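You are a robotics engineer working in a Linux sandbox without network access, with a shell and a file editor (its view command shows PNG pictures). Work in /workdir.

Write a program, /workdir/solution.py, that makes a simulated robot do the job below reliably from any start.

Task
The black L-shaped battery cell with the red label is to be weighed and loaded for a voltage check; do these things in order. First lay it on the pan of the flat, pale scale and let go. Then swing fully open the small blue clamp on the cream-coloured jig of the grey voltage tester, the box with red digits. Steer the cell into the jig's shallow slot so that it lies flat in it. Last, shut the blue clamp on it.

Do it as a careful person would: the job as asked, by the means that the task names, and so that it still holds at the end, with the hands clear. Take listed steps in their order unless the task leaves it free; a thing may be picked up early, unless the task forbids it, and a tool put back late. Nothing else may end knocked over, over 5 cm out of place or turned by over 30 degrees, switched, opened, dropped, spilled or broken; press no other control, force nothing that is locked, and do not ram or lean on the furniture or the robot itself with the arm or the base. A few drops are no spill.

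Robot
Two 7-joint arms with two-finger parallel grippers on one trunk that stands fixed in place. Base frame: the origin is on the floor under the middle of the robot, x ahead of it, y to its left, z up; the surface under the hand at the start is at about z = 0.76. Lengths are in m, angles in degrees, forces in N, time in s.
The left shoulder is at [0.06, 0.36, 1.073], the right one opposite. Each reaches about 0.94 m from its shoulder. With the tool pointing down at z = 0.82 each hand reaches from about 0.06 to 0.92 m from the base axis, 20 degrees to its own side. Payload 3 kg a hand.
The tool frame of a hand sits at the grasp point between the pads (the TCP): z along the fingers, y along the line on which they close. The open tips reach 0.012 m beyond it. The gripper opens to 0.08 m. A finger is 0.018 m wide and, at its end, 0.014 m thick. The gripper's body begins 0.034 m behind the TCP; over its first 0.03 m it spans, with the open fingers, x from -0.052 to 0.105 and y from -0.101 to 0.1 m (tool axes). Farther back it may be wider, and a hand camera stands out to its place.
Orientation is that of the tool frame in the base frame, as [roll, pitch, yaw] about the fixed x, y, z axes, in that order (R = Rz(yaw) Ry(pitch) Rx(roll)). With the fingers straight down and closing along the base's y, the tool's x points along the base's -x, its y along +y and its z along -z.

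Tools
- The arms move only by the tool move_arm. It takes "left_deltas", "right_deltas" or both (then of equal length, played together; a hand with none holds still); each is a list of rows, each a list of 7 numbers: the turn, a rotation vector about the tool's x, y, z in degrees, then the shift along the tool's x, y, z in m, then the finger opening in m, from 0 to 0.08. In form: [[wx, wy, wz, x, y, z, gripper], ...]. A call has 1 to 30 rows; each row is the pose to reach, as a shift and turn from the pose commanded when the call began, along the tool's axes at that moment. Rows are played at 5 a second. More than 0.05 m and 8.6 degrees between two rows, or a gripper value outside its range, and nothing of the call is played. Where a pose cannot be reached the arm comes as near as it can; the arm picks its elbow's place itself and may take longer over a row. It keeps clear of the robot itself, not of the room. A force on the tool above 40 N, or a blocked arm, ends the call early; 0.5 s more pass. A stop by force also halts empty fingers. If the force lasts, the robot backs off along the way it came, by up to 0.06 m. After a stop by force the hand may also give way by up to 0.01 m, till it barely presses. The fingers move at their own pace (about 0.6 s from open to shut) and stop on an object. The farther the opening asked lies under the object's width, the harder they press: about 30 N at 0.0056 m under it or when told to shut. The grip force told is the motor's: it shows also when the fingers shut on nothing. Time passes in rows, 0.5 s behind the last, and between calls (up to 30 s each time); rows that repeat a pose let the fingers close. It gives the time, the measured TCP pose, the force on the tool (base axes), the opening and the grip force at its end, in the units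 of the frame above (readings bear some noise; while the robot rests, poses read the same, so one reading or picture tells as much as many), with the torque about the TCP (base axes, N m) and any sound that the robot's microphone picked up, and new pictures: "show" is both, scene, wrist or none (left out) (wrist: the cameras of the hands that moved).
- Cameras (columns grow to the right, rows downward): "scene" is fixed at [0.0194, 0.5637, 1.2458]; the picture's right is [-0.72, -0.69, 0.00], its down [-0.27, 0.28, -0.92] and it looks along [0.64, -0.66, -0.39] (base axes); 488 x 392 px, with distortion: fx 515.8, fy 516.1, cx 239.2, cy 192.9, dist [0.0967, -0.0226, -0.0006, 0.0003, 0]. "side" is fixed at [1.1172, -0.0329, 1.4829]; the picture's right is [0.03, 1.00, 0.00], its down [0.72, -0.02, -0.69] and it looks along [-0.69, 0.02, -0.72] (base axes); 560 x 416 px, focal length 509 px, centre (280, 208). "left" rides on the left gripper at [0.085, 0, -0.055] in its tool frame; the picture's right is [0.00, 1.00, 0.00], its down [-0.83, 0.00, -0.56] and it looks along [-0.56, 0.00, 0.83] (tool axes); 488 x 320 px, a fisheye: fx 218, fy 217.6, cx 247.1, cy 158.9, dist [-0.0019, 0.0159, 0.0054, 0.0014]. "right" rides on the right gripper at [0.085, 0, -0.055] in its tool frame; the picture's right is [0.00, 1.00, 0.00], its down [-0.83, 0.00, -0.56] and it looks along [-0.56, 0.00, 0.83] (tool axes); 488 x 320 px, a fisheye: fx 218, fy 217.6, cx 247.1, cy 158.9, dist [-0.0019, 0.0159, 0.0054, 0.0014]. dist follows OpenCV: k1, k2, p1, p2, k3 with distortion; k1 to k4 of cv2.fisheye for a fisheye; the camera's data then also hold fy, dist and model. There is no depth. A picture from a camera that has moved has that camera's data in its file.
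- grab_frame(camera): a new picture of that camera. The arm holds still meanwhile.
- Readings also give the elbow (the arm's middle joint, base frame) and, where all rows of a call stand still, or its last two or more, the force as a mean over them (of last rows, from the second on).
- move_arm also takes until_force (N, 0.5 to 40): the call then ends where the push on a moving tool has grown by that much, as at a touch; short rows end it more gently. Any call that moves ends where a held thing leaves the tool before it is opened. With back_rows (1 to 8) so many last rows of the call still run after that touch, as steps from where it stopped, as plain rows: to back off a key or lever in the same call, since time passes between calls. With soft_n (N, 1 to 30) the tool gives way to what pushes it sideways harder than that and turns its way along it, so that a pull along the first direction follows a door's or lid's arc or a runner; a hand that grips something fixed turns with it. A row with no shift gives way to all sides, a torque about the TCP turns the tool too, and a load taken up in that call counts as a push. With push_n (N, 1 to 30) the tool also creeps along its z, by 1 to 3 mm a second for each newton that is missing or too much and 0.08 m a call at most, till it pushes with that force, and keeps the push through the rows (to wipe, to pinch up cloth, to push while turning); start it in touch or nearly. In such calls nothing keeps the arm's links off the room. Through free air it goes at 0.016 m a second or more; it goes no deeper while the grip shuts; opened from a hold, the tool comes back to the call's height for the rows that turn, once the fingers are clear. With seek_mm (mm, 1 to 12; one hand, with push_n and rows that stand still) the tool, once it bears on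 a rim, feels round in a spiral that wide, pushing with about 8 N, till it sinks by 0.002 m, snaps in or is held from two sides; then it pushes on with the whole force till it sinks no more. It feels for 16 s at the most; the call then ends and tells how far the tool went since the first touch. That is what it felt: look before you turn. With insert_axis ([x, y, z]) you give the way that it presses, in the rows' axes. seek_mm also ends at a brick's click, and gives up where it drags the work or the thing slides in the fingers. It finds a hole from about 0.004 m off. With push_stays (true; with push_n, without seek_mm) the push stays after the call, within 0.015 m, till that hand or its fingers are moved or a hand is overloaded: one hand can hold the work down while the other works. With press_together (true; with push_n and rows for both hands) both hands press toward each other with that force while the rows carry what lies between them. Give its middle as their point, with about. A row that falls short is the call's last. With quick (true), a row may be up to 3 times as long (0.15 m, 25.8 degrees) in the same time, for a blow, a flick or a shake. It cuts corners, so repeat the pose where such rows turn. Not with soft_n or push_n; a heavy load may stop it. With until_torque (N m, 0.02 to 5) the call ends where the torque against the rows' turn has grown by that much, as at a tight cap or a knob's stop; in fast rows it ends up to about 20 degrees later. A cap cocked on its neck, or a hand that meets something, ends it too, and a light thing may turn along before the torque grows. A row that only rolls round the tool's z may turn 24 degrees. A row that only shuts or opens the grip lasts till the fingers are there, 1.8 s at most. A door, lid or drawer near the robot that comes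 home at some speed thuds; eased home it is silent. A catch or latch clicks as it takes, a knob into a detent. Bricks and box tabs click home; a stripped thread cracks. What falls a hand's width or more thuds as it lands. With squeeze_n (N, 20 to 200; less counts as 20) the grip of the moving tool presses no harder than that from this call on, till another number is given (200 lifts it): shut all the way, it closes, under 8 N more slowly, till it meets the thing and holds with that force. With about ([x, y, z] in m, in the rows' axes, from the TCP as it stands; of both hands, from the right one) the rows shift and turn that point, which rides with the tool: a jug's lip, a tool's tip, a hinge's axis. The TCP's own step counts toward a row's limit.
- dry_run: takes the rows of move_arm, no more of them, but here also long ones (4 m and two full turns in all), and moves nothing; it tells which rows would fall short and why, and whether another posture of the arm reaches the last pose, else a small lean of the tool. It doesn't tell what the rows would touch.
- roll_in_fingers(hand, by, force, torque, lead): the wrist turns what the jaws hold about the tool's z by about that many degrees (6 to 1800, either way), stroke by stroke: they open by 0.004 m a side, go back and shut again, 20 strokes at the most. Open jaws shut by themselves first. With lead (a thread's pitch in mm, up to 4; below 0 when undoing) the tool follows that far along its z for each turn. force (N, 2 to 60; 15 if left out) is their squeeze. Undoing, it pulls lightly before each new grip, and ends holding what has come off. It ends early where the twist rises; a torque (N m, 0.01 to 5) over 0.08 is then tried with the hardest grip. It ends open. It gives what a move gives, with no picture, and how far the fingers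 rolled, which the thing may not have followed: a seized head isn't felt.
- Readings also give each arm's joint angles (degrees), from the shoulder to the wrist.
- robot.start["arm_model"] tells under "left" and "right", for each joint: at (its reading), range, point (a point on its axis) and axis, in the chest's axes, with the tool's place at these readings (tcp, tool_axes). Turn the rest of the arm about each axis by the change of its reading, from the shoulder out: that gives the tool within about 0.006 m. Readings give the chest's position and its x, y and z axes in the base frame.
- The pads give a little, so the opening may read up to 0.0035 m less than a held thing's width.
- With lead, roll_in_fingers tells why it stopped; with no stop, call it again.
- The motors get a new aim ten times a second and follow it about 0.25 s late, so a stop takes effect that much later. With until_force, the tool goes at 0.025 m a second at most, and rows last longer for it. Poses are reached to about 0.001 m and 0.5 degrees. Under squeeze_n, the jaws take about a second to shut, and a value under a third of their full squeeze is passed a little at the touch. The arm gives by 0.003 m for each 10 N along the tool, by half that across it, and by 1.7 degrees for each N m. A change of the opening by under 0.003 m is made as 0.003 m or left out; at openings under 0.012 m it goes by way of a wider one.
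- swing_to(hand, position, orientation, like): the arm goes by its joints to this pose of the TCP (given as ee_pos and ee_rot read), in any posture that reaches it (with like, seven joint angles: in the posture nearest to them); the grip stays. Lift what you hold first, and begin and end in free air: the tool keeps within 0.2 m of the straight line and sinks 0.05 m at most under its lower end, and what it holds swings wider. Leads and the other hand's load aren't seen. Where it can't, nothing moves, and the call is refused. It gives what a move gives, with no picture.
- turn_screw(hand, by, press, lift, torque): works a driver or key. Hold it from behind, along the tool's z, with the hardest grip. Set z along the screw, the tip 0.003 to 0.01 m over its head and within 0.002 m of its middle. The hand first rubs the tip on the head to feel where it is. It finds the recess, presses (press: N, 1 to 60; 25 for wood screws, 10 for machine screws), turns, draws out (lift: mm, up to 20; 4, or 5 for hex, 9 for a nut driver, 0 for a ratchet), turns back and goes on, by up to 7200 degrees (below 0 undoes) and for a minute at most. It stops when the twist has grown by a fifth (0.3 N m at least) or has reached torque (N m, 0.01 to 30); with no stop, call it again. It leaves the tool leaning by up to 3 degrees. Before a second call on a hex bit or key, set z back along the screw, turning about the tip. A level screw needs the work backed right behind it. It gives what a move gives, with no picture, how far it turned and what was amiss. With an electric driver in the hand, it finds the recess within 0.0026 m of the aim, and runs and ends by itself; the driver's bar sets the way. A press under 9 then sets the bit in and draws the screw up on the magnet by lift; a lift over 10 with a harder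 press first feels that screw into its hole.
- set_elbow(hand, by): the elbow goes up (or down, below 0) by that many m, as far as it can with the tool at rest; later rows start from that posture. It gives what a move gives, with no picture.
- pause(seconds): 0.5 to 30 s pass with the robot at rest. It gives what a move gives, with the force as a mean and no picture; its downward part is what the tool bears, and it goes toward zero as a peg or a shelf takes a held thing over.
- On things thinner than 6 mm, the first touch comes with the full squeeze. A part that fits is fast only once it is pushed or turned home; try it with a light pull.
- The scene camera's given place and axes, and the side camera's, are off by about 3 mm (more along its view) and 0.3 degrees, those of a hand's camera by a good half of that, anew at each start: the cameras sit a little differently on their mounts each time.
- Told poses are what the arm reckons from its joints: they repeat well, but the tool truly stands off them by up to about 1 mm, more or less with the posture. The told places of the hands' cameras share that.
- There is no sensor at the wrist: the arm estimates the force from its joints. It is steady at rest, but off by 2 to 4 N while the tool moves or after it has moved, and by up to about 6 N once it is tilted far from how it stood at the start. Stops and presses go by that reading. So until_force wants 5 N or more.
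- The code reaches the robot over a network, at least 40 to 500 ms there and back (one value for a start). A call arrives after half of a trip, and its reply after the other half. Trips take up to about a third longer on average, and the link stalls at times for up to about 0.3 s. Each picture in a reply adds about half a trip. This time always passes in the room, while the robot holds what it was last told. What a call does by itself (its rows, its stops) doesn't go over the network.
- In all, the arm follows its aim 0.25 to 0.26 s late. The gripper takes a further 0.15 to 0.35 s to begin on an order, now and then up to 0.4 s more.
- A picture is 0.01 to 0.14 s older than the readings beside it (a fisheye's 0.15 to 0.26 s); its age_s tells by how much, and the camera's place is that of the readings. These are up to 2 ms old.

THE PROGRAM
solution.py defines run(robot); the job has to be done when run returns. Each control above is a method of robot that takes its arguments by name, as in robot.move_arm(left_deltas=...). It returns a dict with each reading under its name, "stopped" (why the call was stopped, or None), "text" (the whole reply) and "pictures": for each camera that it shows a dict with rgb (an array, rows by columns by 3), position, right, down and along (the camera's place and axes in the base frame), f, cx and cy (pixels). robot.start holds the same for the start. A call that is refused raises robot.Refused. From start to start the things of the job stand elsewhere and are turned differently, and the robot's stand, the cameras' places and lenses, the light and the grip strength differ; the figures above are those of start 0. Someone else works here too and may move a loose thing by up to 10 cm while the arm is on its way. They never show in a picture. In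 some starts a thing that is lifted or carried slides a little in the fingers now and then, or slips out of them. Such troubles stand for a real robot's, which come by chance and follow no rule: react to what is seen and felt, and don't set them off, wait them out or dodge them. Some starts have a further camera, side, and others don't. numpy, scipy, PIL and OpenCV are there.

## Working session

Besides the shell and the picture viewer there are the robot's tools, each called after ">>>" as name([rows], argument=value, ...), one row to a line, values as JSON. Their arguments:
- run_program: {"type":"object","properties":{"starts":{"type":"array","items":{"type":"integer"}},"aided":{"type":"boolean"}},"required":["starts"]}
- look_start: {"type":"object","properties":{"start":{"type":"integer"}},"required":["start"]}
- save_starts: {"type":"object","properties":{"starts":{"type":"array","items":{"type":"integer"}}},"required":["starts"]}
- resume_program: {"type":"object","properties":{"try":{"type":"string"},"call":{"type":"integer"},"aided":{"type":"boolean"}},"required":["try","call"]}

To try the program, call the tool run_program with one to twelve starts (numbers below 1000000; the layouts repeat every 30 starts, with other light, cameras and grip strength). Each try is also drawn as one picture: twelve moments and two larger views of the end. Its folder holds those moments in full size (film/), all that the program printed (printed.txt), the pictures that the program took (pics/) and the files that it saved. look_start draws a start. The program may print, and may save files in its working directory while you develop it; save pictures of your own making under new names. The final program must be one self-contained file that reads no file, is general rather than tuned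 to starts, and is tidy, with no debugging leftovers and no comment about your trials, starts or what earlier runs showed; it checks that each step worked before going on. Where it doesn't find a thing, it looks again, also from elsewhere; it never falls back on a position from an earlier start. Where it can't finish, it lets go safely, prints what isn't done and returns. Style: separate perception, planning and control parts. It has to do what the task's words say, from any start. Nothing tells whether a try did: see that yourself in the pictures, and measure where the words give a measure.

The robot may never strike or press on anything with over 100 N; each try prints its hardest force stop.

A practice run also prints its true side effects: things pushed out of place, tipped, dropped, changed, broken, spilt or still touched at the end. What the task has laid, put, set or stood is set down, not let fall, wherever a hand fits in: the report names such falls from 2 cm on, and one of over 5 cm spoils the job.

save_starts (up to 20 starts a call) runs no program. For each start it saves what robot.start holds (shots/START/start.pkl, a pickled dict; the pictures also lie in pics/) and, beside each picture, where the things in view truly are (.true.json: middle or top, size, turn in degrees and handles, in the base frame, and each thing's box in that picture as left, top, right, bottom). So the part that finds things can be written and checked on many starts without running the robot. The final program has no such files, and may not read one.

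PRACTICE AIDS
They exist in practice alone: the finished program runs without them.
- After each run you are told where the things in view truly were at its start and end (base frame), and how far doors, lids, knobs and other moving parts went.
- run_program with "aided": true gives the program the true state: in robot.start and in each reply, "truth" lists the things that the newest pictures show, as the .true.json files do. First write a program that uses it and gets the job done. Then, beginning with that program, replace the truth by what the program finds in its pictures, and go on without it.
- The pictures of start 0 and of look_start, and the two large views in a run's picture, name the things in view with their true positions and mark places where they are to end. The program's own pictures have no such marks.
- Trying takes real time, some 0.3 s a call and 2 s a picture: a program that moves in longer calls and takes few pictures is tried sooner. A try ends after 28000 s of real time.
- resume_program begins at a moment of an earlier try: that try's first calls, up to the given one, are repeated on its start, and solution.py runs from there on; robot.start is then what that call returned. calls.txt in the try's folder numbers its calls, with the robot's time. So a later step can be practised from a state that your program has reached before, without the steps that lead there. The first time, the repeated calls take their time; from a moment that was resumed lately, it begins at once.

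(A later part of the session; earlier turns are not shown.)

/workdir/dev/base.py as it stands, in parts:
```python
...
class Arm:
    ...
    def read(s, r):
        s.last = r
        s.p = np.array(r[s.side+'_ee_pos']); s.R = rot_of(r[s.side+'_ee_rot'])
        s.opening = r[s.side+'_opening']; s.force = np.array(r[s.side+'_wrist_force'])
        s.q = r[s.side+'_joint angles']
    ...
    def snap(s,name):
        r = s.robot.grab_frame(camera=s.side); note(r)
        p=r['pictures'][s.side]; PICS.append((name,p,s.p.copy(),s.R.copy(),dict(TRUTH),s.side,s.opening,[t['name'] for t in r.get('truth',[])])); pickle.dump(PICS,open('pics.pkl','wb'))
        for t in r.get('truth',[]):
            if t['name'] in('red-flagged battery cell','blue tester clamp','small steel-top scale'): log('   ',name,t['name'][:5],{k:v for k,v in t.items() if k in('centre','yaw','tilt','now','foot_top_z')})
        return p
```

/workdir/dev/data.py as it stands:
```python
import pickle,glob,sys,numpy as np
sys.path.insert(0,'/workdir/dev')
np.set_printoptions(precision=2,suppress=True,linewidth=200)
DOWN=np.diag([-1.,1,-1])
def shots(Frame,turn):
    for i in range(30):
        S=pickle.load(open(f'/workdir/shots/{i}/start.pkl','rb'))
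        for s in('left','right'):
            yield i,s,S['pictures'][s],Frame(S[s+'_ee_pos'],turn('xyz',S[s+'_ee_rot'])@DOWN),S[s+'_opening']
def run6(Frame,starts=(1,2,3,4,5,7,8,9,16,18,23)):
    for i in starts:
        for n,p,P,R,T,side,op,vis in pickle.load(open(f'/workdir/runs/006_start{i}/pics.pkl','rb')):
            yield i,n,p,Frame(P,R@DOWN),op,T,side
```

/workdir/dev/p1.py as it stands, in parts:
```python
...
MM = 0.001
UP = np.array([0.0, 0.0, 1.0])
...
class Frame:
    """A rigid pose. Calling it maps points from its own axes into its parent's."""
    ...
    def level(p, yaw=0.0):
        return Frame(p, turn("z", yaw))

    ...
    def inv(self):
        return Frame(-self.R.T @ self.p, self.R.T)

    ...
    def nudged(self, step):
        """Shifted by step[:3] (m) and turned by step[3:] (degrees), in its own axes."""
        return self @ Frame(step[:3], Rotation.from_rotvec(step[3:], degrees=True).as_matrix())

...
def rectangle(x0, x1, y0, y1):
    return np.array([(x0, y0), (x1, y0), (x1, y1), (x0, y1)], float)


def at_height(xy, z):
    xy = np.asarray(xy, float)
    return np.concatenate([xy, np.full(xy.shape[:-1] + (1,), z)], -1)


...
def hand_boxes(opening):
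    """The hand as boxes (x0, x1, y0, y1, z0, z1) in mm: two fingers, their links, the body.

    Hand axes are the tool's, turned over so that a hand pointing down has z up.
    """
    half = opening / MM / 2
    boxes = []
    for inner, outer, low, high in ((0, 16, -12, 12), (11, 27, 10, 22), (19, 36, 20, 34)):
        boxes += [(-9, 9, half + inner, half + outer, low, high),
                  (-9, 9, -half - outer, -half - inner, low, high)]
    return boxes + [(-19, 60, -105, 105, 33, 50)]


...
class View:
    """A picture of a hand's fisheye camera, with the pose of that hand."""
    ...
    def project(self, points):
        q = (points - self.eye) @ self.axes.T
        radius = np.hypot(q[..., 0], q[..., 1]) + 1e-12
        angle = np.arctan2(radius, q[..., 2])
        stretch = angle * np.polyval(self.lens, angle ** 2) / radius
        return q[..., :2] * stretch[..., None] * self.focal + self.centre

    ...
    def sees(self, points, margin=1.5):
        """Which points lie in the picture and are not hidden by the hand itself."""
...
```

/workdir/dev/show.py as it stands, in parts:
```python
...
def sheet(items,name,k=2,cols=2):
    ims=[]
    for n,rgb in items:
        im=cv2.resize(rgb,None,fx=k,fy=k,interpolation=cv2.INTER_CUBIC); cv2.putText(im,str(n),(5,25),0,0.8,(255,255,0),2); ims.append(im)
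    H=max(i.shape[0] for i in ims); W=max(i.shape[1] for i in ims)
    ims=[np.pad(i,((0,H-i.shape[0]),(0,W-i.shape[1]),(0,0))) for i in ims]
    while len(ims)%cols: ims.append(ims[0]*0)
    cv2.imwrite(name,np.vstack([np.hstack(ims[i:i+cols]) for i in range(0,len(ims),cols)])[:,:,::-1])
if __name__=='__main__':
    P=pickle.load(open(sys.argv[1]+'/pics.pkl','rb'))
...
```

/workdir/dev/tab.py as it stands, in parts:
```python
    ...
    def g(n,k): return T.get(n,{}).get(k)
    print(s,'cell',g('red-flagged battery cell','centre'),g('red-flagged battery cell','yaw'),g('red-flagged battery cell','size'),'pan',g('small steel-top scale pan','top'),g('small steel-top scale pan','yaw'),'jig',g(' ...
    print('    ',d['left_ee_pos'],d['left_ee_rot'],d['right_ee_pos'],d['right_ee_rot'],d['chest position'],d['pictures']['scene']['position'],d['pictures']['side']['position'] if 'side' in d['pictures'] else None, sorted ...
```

View /workdir/v/a.png

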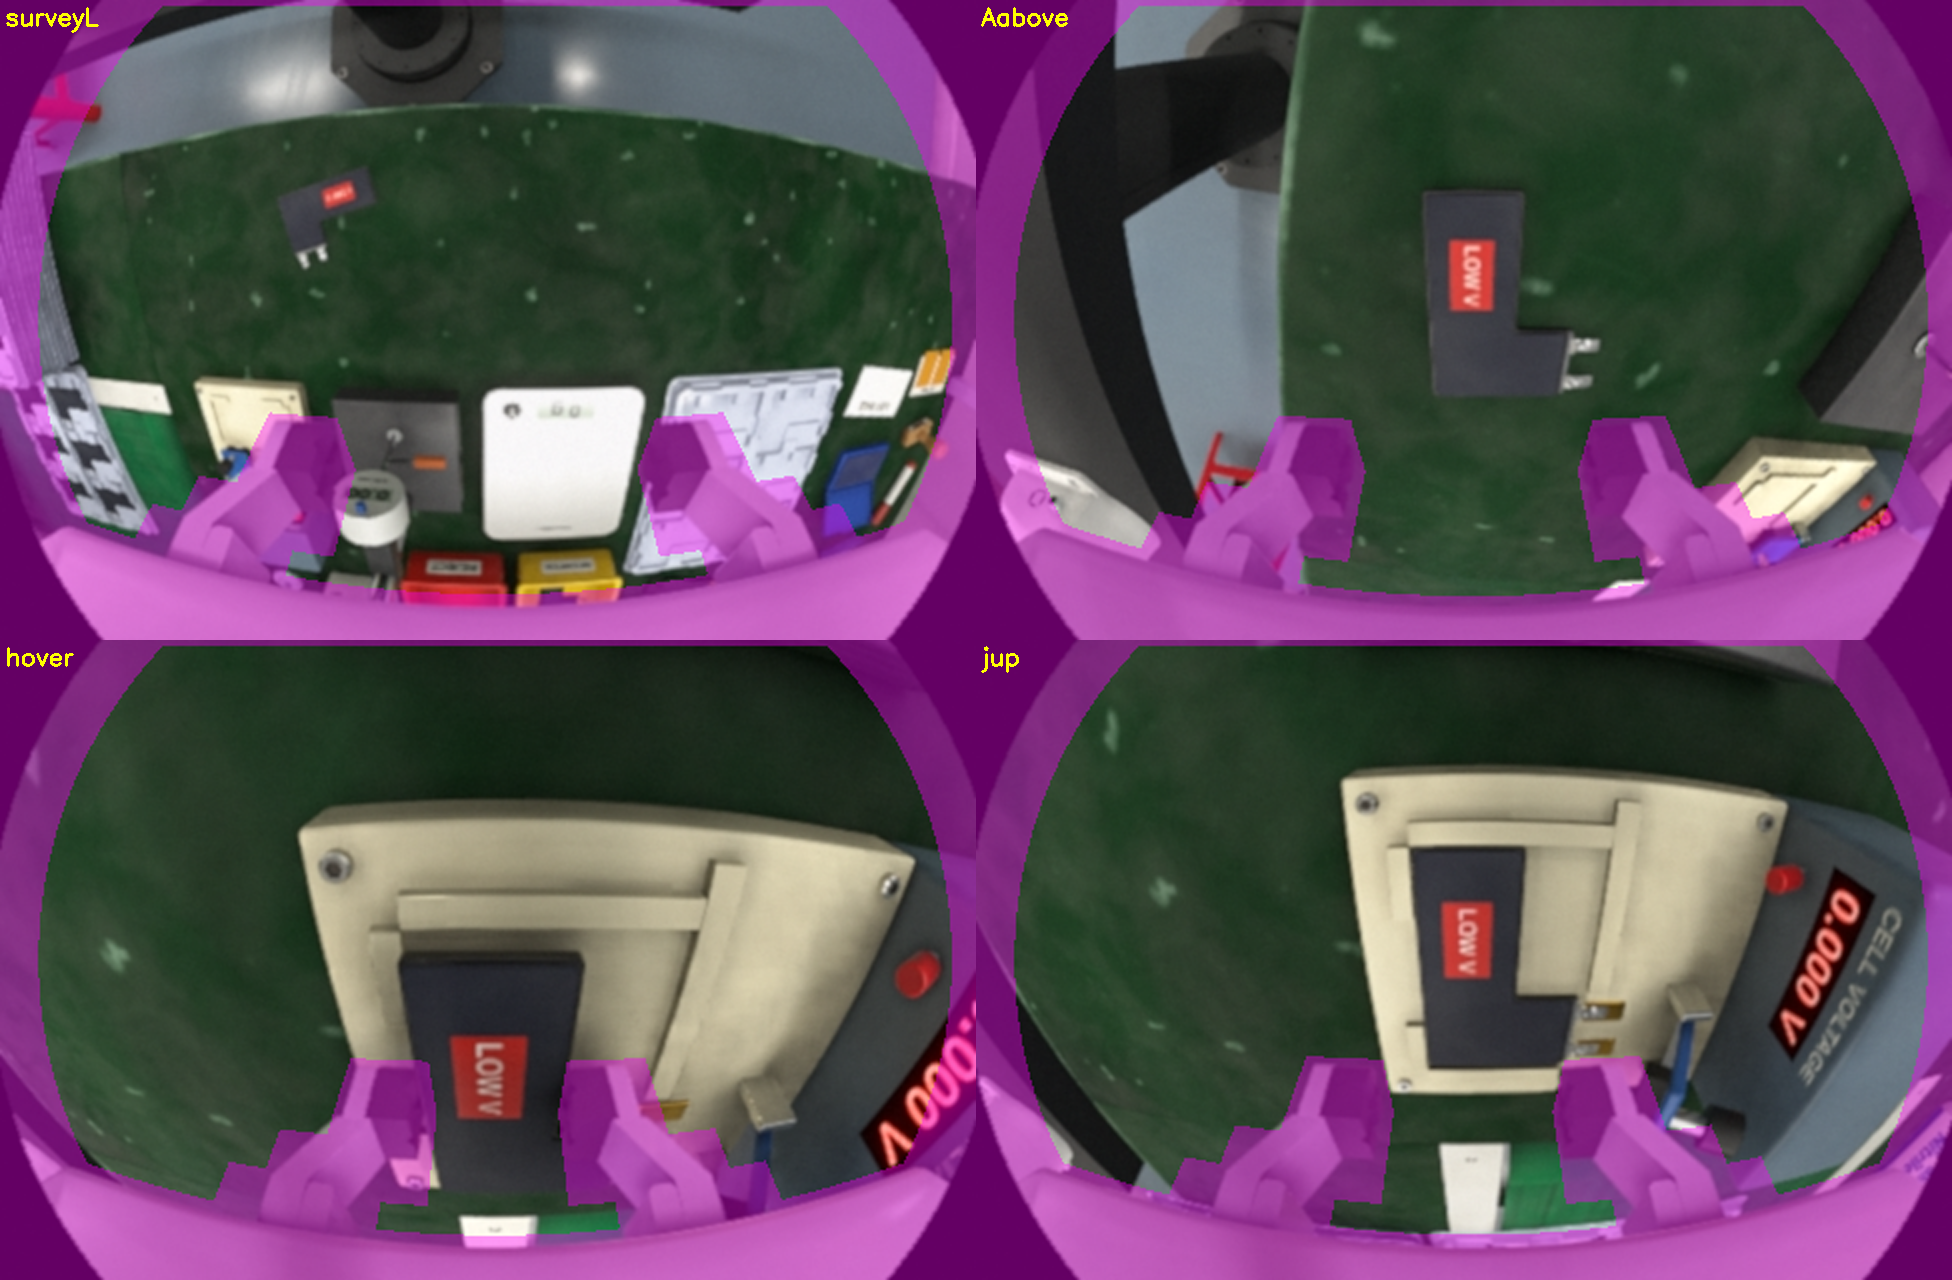

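```bash
cd /workdir; python3 - <<'E'
s=open('dev/p1.py').read()
s=s.replace("((0, 16, -12, 12), (11, 27, 10, 22), (19, 36, 20, 34))","((0, 14, -12, 4), (9, 22, 2, 12), (16, 29, 10, 34))")
s+='''

# --- Exact poses: fitting a model's edges to the picture ---

Fit = namedtuple("Fit", "pose support")


class Edges:
    """Points along the straight edges of a model.

    A segment is (start, end, out, wall, tint). The colour mix `tint` falls across the edge
    in the direction `out`. Where a wall of that height under the edge faces the camera,
    the outline in the picture is the wall's foot.
    """

    def __init__(self, segments, spacing, inset):
        rows = []
        for start, end, out, wall, tint in segments:
            start, end = np.array(start, float), np.array(end, float)
            length = np.linalg.norm(end - start)
            along = (end - start) / length
            for s in np.linspace(inset, length - inset, max(2, round(length / spacing))):
                rows.append(((start + along * s) * MM, along, out, wall * MM, tint))
        self.points, self.along, self.out, self.wall, self.tint = map(np.array, zip(*rows))

    @staticmethod
    def of_outline(corners, z, wall, tint, closed=True):
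        """Segments of a level outline whose corners run anticlockwise."""
        corners = at_height(corners, z)
        pairs = list(zip(corners, np.roll(corners, -1, 0)))[:None if closed else -1]
        return [(a, b, np.cross(b - a, UP) / np.linalg.norm(b - a), wall, tint)
                for a, b in pairs]

    def seen_from(self, eye):
        facing = ((eye - self.points) * self.out).sum(1) > 0
        return self.points - np.outer(self.wall * facing, UP)


def search_edges(view, edges, pose, reach):
    """Per model point: the normal in the picture, the edge's offset along it, its contrast."""
    points = edges.seen_from(pose.inv()(view.eye))
    pixels = view.project(pose(points))
    along = view.project(pose(points + edges.along * MM)) - pixels
    out = view.project(pose(points + edges.out * MM)) - pixels
    span = float(np.clip(reach * np.median(np.linalg.norm(along, axis=1)), 2.0, 25.0))
    along /= np.linalg.norm(along, axis=1, keepdims=True)
    normal = along[:, ::-1] * (1, -1)
    normal *= np.sign((normal * out).sum(1))[:, None]
    steps = np.arange(-math.ceil(span) - 3, math.ceil(span) + 3.1, 0.5)
    line = pixels[:, None] + normal[:, None] * steps[:, None]
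    colours = sum(view.colours(line + along[:, None] * side) for side in (-1.2, 0, 1.2)) / 3
    profile = cv2.GaussianBlur((colours * edges.tint[:, None]).sum(-1), (9, 1), 1.4)
    fall = -np.gradient(profile, 0.5, axis=1)
    peaks = (fall >= np.roll(fall, 1, 1)) & (fall >= np.roll(fall, -1, 1)) & (abs(steps) <= span)
    merit = peaks * np.sqrt(fall.clip(0)) * np.exp(-0.5 * (steps / span) ** 2)
    rows, best = np.arange(len(points)), merit.argmax(1).clip(1, len(steps) - 2)
    before, peak, after = (fall[rows, best + k] for k in (-1, 0, 1))
    offset = steps[best] + 0.25 * (after - before) / np.maximum(2 * peak - before - after, 1e-6)
    return points, normal, offset, peak * (merit.max(1) > 0)


def fit_edges(view, edges, guess, slack, reach, occluded=None):
    """Refine a pose. `slack` is how far it may be off (3 x mm, 3 x degrees, in its own axes).

    `reach` is the first search width in mm. The support is the share of the visible model
    points that end on an edge.
    """
    scale = np.array(slack, float) * (MM, MM, MM, 1, 1, 1)
    state, support = np.zeros(6), 0.0
    for width in (reach, reach * 0.7, reach * 0.4, 1.2, 0.8, 0.8):
        pose = guess.nudged(state * scale)
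        points, normal, offset, contrast = search_edges(view, edges, pose, width)
        visible = ~occluded(pose(points)) if occluded else view.sees(pose(points))
        if visible.sum() < 12:
            return Fit(guess, 0.0)
        pixels = view.project(pose(points))
        slopes = np.stack([((view.project(guess.nudged((state + d) * scale)(points)) - pixels)
                            * normal).sum(1) for d in np.eye(6) * 0.01], 1) / 0.01
        trust = visible * np.clip(contrast / 3.0, 0, 1)
        change = np.zeros(6)
        for tolerance in np.geomspace(max(1.0, np.median(abs(offset[visible])) * 2), 0.6, 6):
            weight = trust / (1 + ((offset - slopes @ change) / tolerance) ** 2)
            change = np.linalg.solve(slopes.T @ (slopes * weight[:, None]) + np.eye(6),
                                     slopes.T @ (weight * offset) - state)
        state += change
        support = np.mean(((abs(offset - slopes @ change) < 1.0) & (contrast > 1.5))[visible])
    return Fit(guess.nudged(state * scale), float(support))


BRIGHT = np.array([1.0, 1.0, 1.0]) / 3
SEAM = dict(y=9.2, z=3.1, tip=-11.5)


def measure_mount(view):
    """How far the camera sits off its told place, from the seams between pads and fingers."""
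    segments = []
    for side in (-1, 1):
        apex = np.array([-9, side * (view.opening / MM / 2 + SEAM['y']), SEAM['z']])
        segments += [(apex, apex - (0, 0, 14), (0, -side, 0), 0, BRIGHT),
                     (apex, apex + (17, 0, 0), (0, -side, 0), 0, BRIGHT)]
    fit = fit_edges(view, Edges(segments, 1.2, 2.0), view.hand, (5, 5, 5, 0.01, 0.01, 0.01), 5,
                    occluded=lambda points: np.zeros(len(points), bool))
    return -(view.hand.inv() @ fit.pose).p, fit.support
'''
open('dev/p1.py','w').write(s)
E
cat > dev/t2.py <<'E'
from data import *; from p1 import *
M=[]
for i,s,p,H,op in shots(Frame,turn):
    e,q=measure_mount(View(p,H,op)); M.append(np.r_[e*1000,q])
M=np.array(M); print(M.mean(0),M.std(0),M.min(0),M.max(0)); print(np.sort(M[:,3]))
last=None
for i,n,p,H,op,T,side in run6(Frame,(1,4,16)):
    e,q=measure_mount(View(p,H,op)); print(i,side,n,op,e*1000,round(q,2), M[2*i+(side=='right')] if n.startswith('survey') else '')
E
python3 dev/t2.py
```

```text
[ 0.54  0.07 -0.95  0.99] [1.41 1.12 1.91 0.05] [-2.67 -2.49 -5.24  0.63] [3.99 3.92 3.02 1.  ]
[0.63 0.98 1.   1.   1.   1.   1.   1.   1.   1.   1.   1.   1.   1.   1.   1.   1.   1.   1.   1.   1.   1.   1.   1.   1.   1.   1.   1.   1.   1.   1.   1.   1.   1.   1.   1.   1.   1.   1.
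 1.   1.   1.   1.   1.   1.   1.   1.   1.   1.   1.   1.   1.   1.   1.   1.   1.   1.   1.   1.   1.  ]
1 left surveyL 0.0799 [0.74 1.26 1.14] 1.0 [0.82 1.01 1.5  1.  ]
1 right surveyR 0.0799 [-0.79  0.93 -0.38] 1.0 [0.06 0.66 0.24 1.  ]
1 left Aabove 0.0599 [0.52 0.98 1.82] 1.0 
1 left Anear 0.0599 [0.23 1.47 2.42] 1.0 
1 left Alifted 0.0351 [0.18 1.72 2.81] 0.94 
1 left Afront 0.0351 [0.14 1.11 3.08] 0.94 
1 left Aover 0.0351 [-0.13  1.95  3.1 ] 0.94 
1 left onpan 0.05 [0.33 1.36 2.  ] 1.0 
1 right jig0 0.0799 [-0.3   0.43  0.9 ] 1.0 
1 right jigmid 0.0799 [-0.41  0.52 -0.01] 1.0 
1 right jigopen 0.0799 [-0.72  0.26 -0.07] 1.0 
1 left Babove 0.0599 [0.03 1.32 2.04] 1.0 
1 left Bnear 0.0599 [0.07 1.6  2.07] 1.0 
1 left Blifted 0.0351 [0.23 1.23 2.77] 0.94 
1 left Bfront 0.0351 [-0.08  1.02  2.01] 0.94 
1 left Bover 0.0351 [-0.19  1.97  2.58] 0.94 
1 left hover 0.0351 [0.44 1.5  2.67] 0.94 
1 left seated 0.0351 [-0.17  1.26  2.81] 0.94 
1 left jup 0.0451 [-0.    1.46  2.35] 0.98 
1 right loaded 0.0799 [-0.38  0.46  0.13] 1.0 
1 right done 0.0799 [-0.18  0.48 -0.08] 1.0 
4 left surveyL 0.08 [-0.01  1.29  0.3 ] 1.0 [0.05 1.13 0.45 1.  ]
4 right surveyR 0.08 [ 3.61 -0.21 -3.85] 1.0 [ 3.79 -0.16 -3.68  1.  ]
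4 left Aabove 0.06 [0.84 0.78 1.59] 1.0 
4 left Anear 0.06 [1.23 0.67 2.06] 1.0 
4 left Alifted 0.035 [1.74 0.62 1.29] 0.96 
4 left Afront 0.035 [-0.01  0.22  1.92] 0.96 
4 left Aover 0.035 [ 0.23 -0.04  2.06] 0.94 
4 left onpan 0.05 [ 0.28 -0.06  1.88] 1.0 
4 right jig0 0.08 [ 3.71  0.24 -3.94] 1.0 
4 right jigmid 0.0798 [ 3.78 -0.31 -3.64] 1.0 
4 right jigopen 0.0798 [ 2.86 -0.34 -4.  ] 1.0 
4 left Babove 0.06 [0.36 0.22 0.96] 1.0 
4 left Bnear 0.06 [0.19 0.18 1.49] 1.0 
4 left Blifted 0.035 [ 0.06 -0.2   1.68] 0.96 
4 left Bfront 0.035 [ 1.51 -0.63  2.14] 0.96 
4 left Bover 0.035 [ 0.68 -0.07  1.79] 0.94 
4 left hover 0.035 [0.4  0.08 2.01] 0.94 
4 left seated 0.035 [ 0.33 -0.05  1.77] 0.94 
4 left jup 0.045 [ 0.31 -0.07  1.34] 0.98 
4 right loaded 0.0798 [ 3.62  0.04 -3.21] 1.0 
4 right done 0.0799 [ 3.78 -0.17 -3.99] 1.0 
16 left surveyL 0.0799 [ 0.92 -0.18 -0.14] 1.0 [1.42 0.47 0.18 1.  ]
16 right surveyR 0.0799 [ 0.03 -0.49 -1.13] 1.0 [ 0.04 -0.31 -1.51  1.  ]
16 left Aabove 0.0601 [-0.06 -0.19  0.85] 1.0 
16 left Anear 0.0601 [-0.07 -0.24  0.89] 1.0 
16 left Alifted 0.0351 [ 0.72 -0.38  1.1 ] 0.94 
16 left Alost 0.0605 [-0.16  0.05  0.48] 1.0 
16 left Aabove 0.0605 [0.06 0.24 1.05] 1.0 
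16 left Anear 0.0605 [-0.12  0.49  0.74] 1.0 
16 left Alifted 0.0351 [ 0.42 -0.29  1.22] 0.98 
16 left Alost 0.0599 [0.01 0.27 0.81] 1.0 
16 left Aabove 0.0599 [0.2  0.07 1.85] 1.0 
16 left Anear 0.0599 [0.55 0.48 0.72] 1.0 
16 left Alifted 0.0351 [0.15 0.08 1.35] 0.94 
16 left Afront 0.0351 [0.83 0.51 1.92] 0.94 
16 left Aover 0.0351 [0.52 1.22 1.54] 0.94 
16 left onpan 0.0501 [0.39 0.72 0.61] 0.98 
16 right jig0 0.0799 [-0.12 -0.04 -1.56] 1.0 
16 right jigmid 0.0798 [-0.02 -0.44 -1.76] 1.0 
16 right jigopen 0.0798 [ 0.22 -0.41 -0.22] 1.0 
16 left Babove 0.0601 [0.34 0.65 0.55] 1.0 
16 left Bnear 0.0601 [0.22 0.94 0.52] 1.0 
16 left Blifted 0.0351 [0.34 0.34 1.26] 0.96 
16 left Bfront 0.0351 [0.11 0.33 1.53] 0.96 
16 left Bover 0.0351 [0.81 0.28 1.18] 0.94 
16 left hover 0.0351 [0.8  0.7  2.03] 0.94 
16 left seated 0.0351 [0.72 0.81 1.33] 0.94 
16 left jup 0.0451 [0.37 0.46 0.81] 0.96 
16 right loaded 0.0798 [ 0.18 -0.12 -1.42] 1.0 
16 right done 0.0798 [ 0.17 -0.21 -1.57] 1.0 
```

```bash
cd /workdir; cat >> dev/data.py <<'E'
_a=np.array([-0.5614,0,0.8275]); _a/=np.linalg.norm(_a); _r=np.array([0,1.,0]); AT=np.array([_r,np.cross(_a,_r),_a])
def hand_of(p,Frame):
    u,_,vt=np.linalg.svd(np.array([p['right'],p['down'],p['along']])); R=(u@vt).T@AT
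    return Frame(p['position']-R@np.array([0.085,0,-0.055]),R@DOWN)
_run6=run6
def run6(Frame,*a):
    for i,n,p,H,op,T,side in _run6(Frame,*a): yield i,n,p,hand_of(p,Frame),op,T,side
E
cat > dev/t2.py <<'E'
from data import *; import p1; from p1 import *
D=[]
for i,s,p,H,op in shots(Frame,turn):
    d=H.inv()@hand_of(p,Frame); D.append(np.r_[d.p*1000,Rotation.from_matrix(d.R).as_rotvec(degrees=True)])
print('cam vs hand',np.mean(D,0),np.std(D,0))
SH=list(shots(Frame,turn)); R6=list(run6(Frame))
for y,z in((9.2,3.1),(9.2,4.0),(8.9,4.0),(9.5,4.0),(8.6,4)):
    SEAM.update(y=y,z=z)
    M=np.array([np.r_[e*1000,q] for e,q in (measure_mount(View(p,hand_of(p,Frame),op)) for i,s,p,H,op in SH)])
    print(y,z,'mean',M.mean(0),'sd',M.std(0))
    G={}
    for i,n,p,H,op,T,side in R6:
        e,q=measure_mount(View(p,H,op)); G.setdefault(round(op,2),[]).append(e*1000-M[2*i+(side=='right'),:3])
    for k in sorted(G): print('   ',k,len(G[k]),np.median(G[k],0),np.std(G[k],0))
print([ (SH[k][:2],M[k]) for k in np.argsort(M[:,3])[:2]])
E
python3 dev/t2.py
```

```text
cam vs hand [-0.02  0.02 -0.55  0.01 -0.07 -0.01] [0.47 0.43 0.18 0.05 0.05 0.04]
9.2 3.1 mean [ 0.43  0.15 -1.44  1.  ] sd [1.51 1.   1.98 0.  ]
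    0.0 8 [-8.21 -0.03  8.78] [3.64 0.05 6.31]
    0.03 11 [ 0.37 -0.01  0.92] [0.09 0.02 0.1 ]
    0.04 80 [ 0.1  -0.02  1.06] [0.12 0.05 0.15]
    0.05 15 [0.09 0.   0.54] [0.12 0.04 0.13]
    0.06 84 [ 0.04 -0.02  0.38] [0.12 0.05 0.11]
    0.08 77 [-0.06  0.    0.02] [0.07 0.02 0.05]
9.2 4.0 mean [ 0.43  0.15 -0.54  1.  ] sd [1.51 1.   1.98 0.  ]
    0.0 8 [-7.48 -0.09  0.32] [3.45 0.07 5.88]
    0.03 11 [ 0.37 -0.01  0.92] [0.09 0.02 0.1 ]
    0.04 80 [ 0.1  -0.02  1.06] [0.12 0.05 0.15]
    0.05 15 [0.09 0.01 0.54] [0.12 0.04 0.13]
    0.06 84 [ 0.04 -0.02  0.38] [0.12 0.05 0.11]
    0.08 77 [-0.06  0.    0.02] [0.07 0.02 0.05]
8.9 4.0 mean [ 0.89  0.15 -0.85  1.  ] sd [1.5  1.   1.97 0.  ]
    0.0 8 [-6.18 -0.01  7.13] [3.66 0.04 3.32]
    0.03 11 [ 0.75 -0.01  0.65] [0.08 0.02 0.08]
    0.04 80 [ 0.46 -0.02  0.79] [0.12 0.05 0.13]
    0.05 15 [0.29 0.   0.41] [0.11 0.04 0.12]
    0.06 84 [ 0.16 -0.02  0.3 ] [0.12 0.05 0.1 ]
    0.08 77 [-0.06  0.    0.02] [0.06 0.02 0.05]
9.5 4.0 mean [-0.03  0.15 -0.24  1.  ] sd [1.52 1.01 2.   0.  ]
    0.0 8 [-9.29 -0.11 -0.92] [3.34 0.08 3.82]
    0.03 11 [-0.01 -0.02  1.19] [0.11 0.02 0.12]
    0.04 80 [-0.27 -0.02  1.33] [0.13 0.05 0.17]
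    0.05 15 [-0.11  0.    0.69] [0.13 0.04 0.15]
    0.06 84 [-0.08 -0.02  0.46] [0.12 0.05 0.11]
    0.08 77 [-0.06  0.    0.02] [0.07 0.02 0.05]
8.6 4 mean [ 1.35  0.15 -1.16  1.  ] sd [1.49 0.99 1.96 0.  ]
    0.0 8 [-4.03 -0.02  5.56] [3.51 0.05 1.97]
    0.03 11 [ 1.13 -0.01  0.38] [0.07 0.03 0.07]
    0.04 80 [ 0.83 -0.02  0.51] [0.12 0.05 0.11]
    0.05 15 [0.48 0.01 0.27] [0.11 0.04 0.1 ]
    0.06 84 [ 0.27 -0.01  0.22] [0.13 0.05 0.1 ]
    0.08 77 [-0.06  0.    0.02] [0.06 0.02 0.05]
[((13, 'right'), array([ 0.27, -0.94, -3.83,  0.98])), ((0, 'left'), array([ 1.25,  1.17, -2.69,  1.  ]))]
```

```bash
cd /workdir; sed -i 's/SEAM = dict(y=9.2, z=3.1, tip=-11.5)/SEAM = dict(y=9.4, z=4.3)/' dev/p1.py; cat > dev/t3.py <<'E'
from data import *; import p1; from p1 import *
from scipy.optimize import least_squares
CN='red-flagged battery cell'
RED=np.array([1.,0,0]); DARK=-np.array([-0.3,1,-0.4])*1.5
def cell_model(c,**k):
    x0,x1,x2,y0,y1,y2,l0,l1,m0,m1=c[:10]; h=c[10]
    O=[(x0,y0),(x2,y0),(x2,y2),(x1,y2),(x1,y1),(x0,y1)]
    S=Edges.of_outline(O,h,h,DARK); del S[2]
    S+=Edges.of_outline(rectangle(l0,l1,m0,m1),h+c[11],0,RED)
    return S
def jig_model(c):
    x0,x1,y0,y1=c[:4]
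    return Edges.of_outline([(x1,y1),(x0,y1),(x0,y0),(x1,y0)],0,c[4],RED,closed=False)+Edges.of_outline([(x1,0),(x1,y1)],0,0,RED,closed=False)
mount={}; V=[]
for i,n,p,H,op,T,side in run6(Frame):
    if (i,side) not in mount: mount[i,side]=measure_mount(View(p,H,op))[0]
    V.append((i,n,View(p,H,op,mount[i,side]),T))
def seg_ids(S,sp,ins): return np.concatenate([[k]*len(Edges([s],sp,ins).points) for k,s in enumerate(S)])
def report(S,names,truth,slack,reach):
    E=Edges(S,2.5,2.5); ids=seg_ids(S,2.5,2.5); out={}
    for i,n,v,T in V:
        if n not in names: continue
        t=truth(T)
        if t is None: continue
        f=fit_edges(v,E,t,slack,reach); d=t.inv()@f.pose
        pts,nor,off,con=search_edges(v,E,f.pose,1.0); vis=v.sees(f.pose(pts))&(con>2)
        k=((v.project(f.pose(pts+E.out*MM))-v.project(f.pose(pts)))*nor).sum(1)
        r=[np.median((off/k)[vis&(ids==j)]) if (vis&(ids==j)).sum()>2 else np.nan for j in range(len(S))]
        out.setdefault(n,[]).append(np.r_[d.p*1000,Rotation.from_matrix(d.R).as_rotvec(degrees=True),f.support,r])
    import warnings; warnings.simplefilter('ignore')
    for n,a in out.items():
        a=np.array(a); print(f'{n:8}',len(a),'mean',np.nanmean(a,0)[:7],'sd',np.nanstd(a,0)[:6],'\n          res',np.nanmean(a,0)[7:])
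cellT=lambda T: Frame.level(np.array(T[CN]['centre'])-[0,0,0.002],T[CN]['yaw']) if T[CN]['tilt']==0 else None
jigT=lambda T: Frame.level(T['tester jig']['top'])
if __name__=='__main__':
    report(cell_model([-47.5,11,47.5,-30,4,28,-30,0,-21,-5,4,0]),('surveyL','Aabove','Anear','Alifted','onpan','Bnear','hover','jup','loaded'),cellT,(2,2,0.3,0.3,0.3,2),3)
    report(jig_model([-52,98,-71,71,18]),('surveyR','jig0','jigopen','Bfront','hover','jup','loaded'),jigT,(3,3,0.3,0.3,0.3,2),3)
E
python3 dev/t3.py
```

```text
surveyL  11 mean [ 0.59  0.23  0.   -0.01  0.03 -0.59  0.8 ] sd [2.19 3.04 0.05 0.02 0.08 0.75] 
          res [0.16 0.96 0.33 0.11 0.96 0.81 0.12 0.44 0.63]
Aabove   17 mean [-1.07 -0.09  0.06 -0.04 -0.08 -0.02  0.77] sd [0.74 0.7  0.15 0.05 0.09 0.74] 
          res [-0.07  0.43  0.32  0.25  0.13  0.37  0.52  0.05 -0.11]
Anear    17 mean [-0.93  0.51  0.01  0.02  0.04  0.05  0.71] sd [1.18 0.59 0.35 0.06 0.32 0.39] 
          res [-0.18 -0.1  -0.19  0.21  0.09  0.42  0.56 -0.15 -0.41]
Alifted  16 mean [-0.68  0.39 -0.08  0.01  0.3  -0.08  0.76] sd [1.19 0.46 0.27 0.06 0.35 0.56] 
          res [-0.06 -0.59 -0.18  0.57  0.04  0.22  0.19 -0.01 -0.66]
onpan    11 mean [-1.35 -0.16  0.19 -0.    0.1  -0.04  0.88] sd [1.58 0.72 0.07 0.02 0.08 0.15] 
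          res [ 0.09 -0.09 -0.41  0.69  0.5   0.32  0.52  0.09 -0.35]
Bnear    16 mean [-1.74  0.08  0.33  0.02  0.11  0.01  0.79] sd [1.07 0.64 0.2  0.04 0.3  0.18] 
          res [-0.   -0.16 -0.78  0.54  0.14  0.27  1.04 -0.1  -0.86]
hover    10 mean [-0.78 -0.15 -0.26  0.02  0.51 -0.14  0.74] sd [0.67 0.73 0.29 0.05 0.35 0.39] 
          res [-0.06 -0.63   nan  0.49 -0.05  0.18 -0.12 -0.11 -0.02]
jup      9 mean [-0.91 -0.38  0.33 -0.07 -0.3  -0.48  0.68] sd [1.1  0.59 0.14 0.04 0.13 0.68] 
          res [ 0.1   0.87  0.54  0.7   0.17  0.34  0.07 -0.07 -0.  ]
loaded   9 mean [ 0.15 -0.65  0.16  0.05  0.   -0.33  0.68] sd [0.77 0.77 0.09 0.04 0.05 0.55] 
          res [0.07 1.2  0.09 0.15 0.58 0.25 0.04 0.18 0.39]
surveyR  11 mean [-1.2  -1.49  0.21  0.15 -0.19  0.11  0.98] sd [1.17 0.72 0.11 0.11 0.15 0.32] 
          res [1.3  0.05 0.72 0.47]
jig0     11 mean [-0.46 -0.4   0.6   0.09  0.02 -0.04  0.99] sd [0.6  0.52 0.36 0.14 0.23 0.11] 
          res [ 0.31 -0.01  0.16 -0.21]
jigopen  11 mean [-0.54 -0.61  0.52  0.06  0.13 -0.06  1.  ] sd [0.64 0.63 0.26 0.08 0.14 0.13] 
          res [ 0.25 -0.02  0.15 -0.3 ]
Bfront   11 mean [-0.4   0.58 -0.08  0.16  0.02 -0.    0.98] sd [1.03 0.84 0.28 0.39 0.14 0.38] 
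          res [-0.02  0.01 -0.13   nan]
hover    11 mean [ 0.54  0.74 -0.13 -0.07  0.17 -0.04  0.84] sd [0.65 0.67 0.39 0.13 0.27 0.05] 
          res [-0.01 -0.01  0.7  -0.08]
jup      11 mean [ 0.02  0.02 -0.24  0.14  0.07 -0.04  0.9 ] sd [0.69 1.19 0.51 0.33 0.2  0.1 ] 
          res [-0.02  0.   -0.58 -0.01]
loaded   11 mean [-0.42 -0.36  0.76  0.16 -0.06 -0.03  0.98] sd [0.58 0.57 0.33 0.12 0.21 0.13] 
          res [ 0.42 -0.01  0.19 -0.15]
```

```bash
cd /workdir; cat > dev/t4.py <<'E'
from t3 import *; from show import sheet
def overlay(v,E,pose,k=6,pad=12):
    pts,nor,off,con=search_edges(v,E,pose,1.0); uv=v.project(pose(pts)); vis=v.sees(pose(pts))
    lo=np.maximum(uv.min(0)-pad,0).astype(int); hi=(uv.max(0)+pad).astype(int)
    im=v.rgb[lo[1]:hi[1],lo[0]:hi[0]]; im=(255*(im/255)**0.6).astype(np.uint8); im=cv2.resize(im,None,fx=k,fy=k,interpolation=cv2.INTER_CUBIC)
    for u,n,o,s in zip(uv,nor,off,vis):
        if s:
            cv2.circle(im,tuple(((u-lo+.5)*k).astype(int)),2,(0,255,255),-1); cv2.circle(im,tuple(((u+n*o-lo+.5)*k).astype(int)),1,(255,255,0),-1)
    return im
if __name__=='__main__':
    E=Edges(cell_model([-47.5,11,47.5,-30,4,28,-30,0,-21,-5,4,0]),2.5,2.5); items=[]
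    for i,n,v,T in V:
        if i==2 and n in('Aabove','Anear','onpan','hover','jup','loaded'):
            f=fit_edges(v,E,cellT(T),(2,2,2,1,1,2),3); items.append((n,overlay(v,E,f.pose,5)))
    sheet(items,'v/a.png',1,3)
E
python3 dev/t4.py
```

```text
(no output)
```

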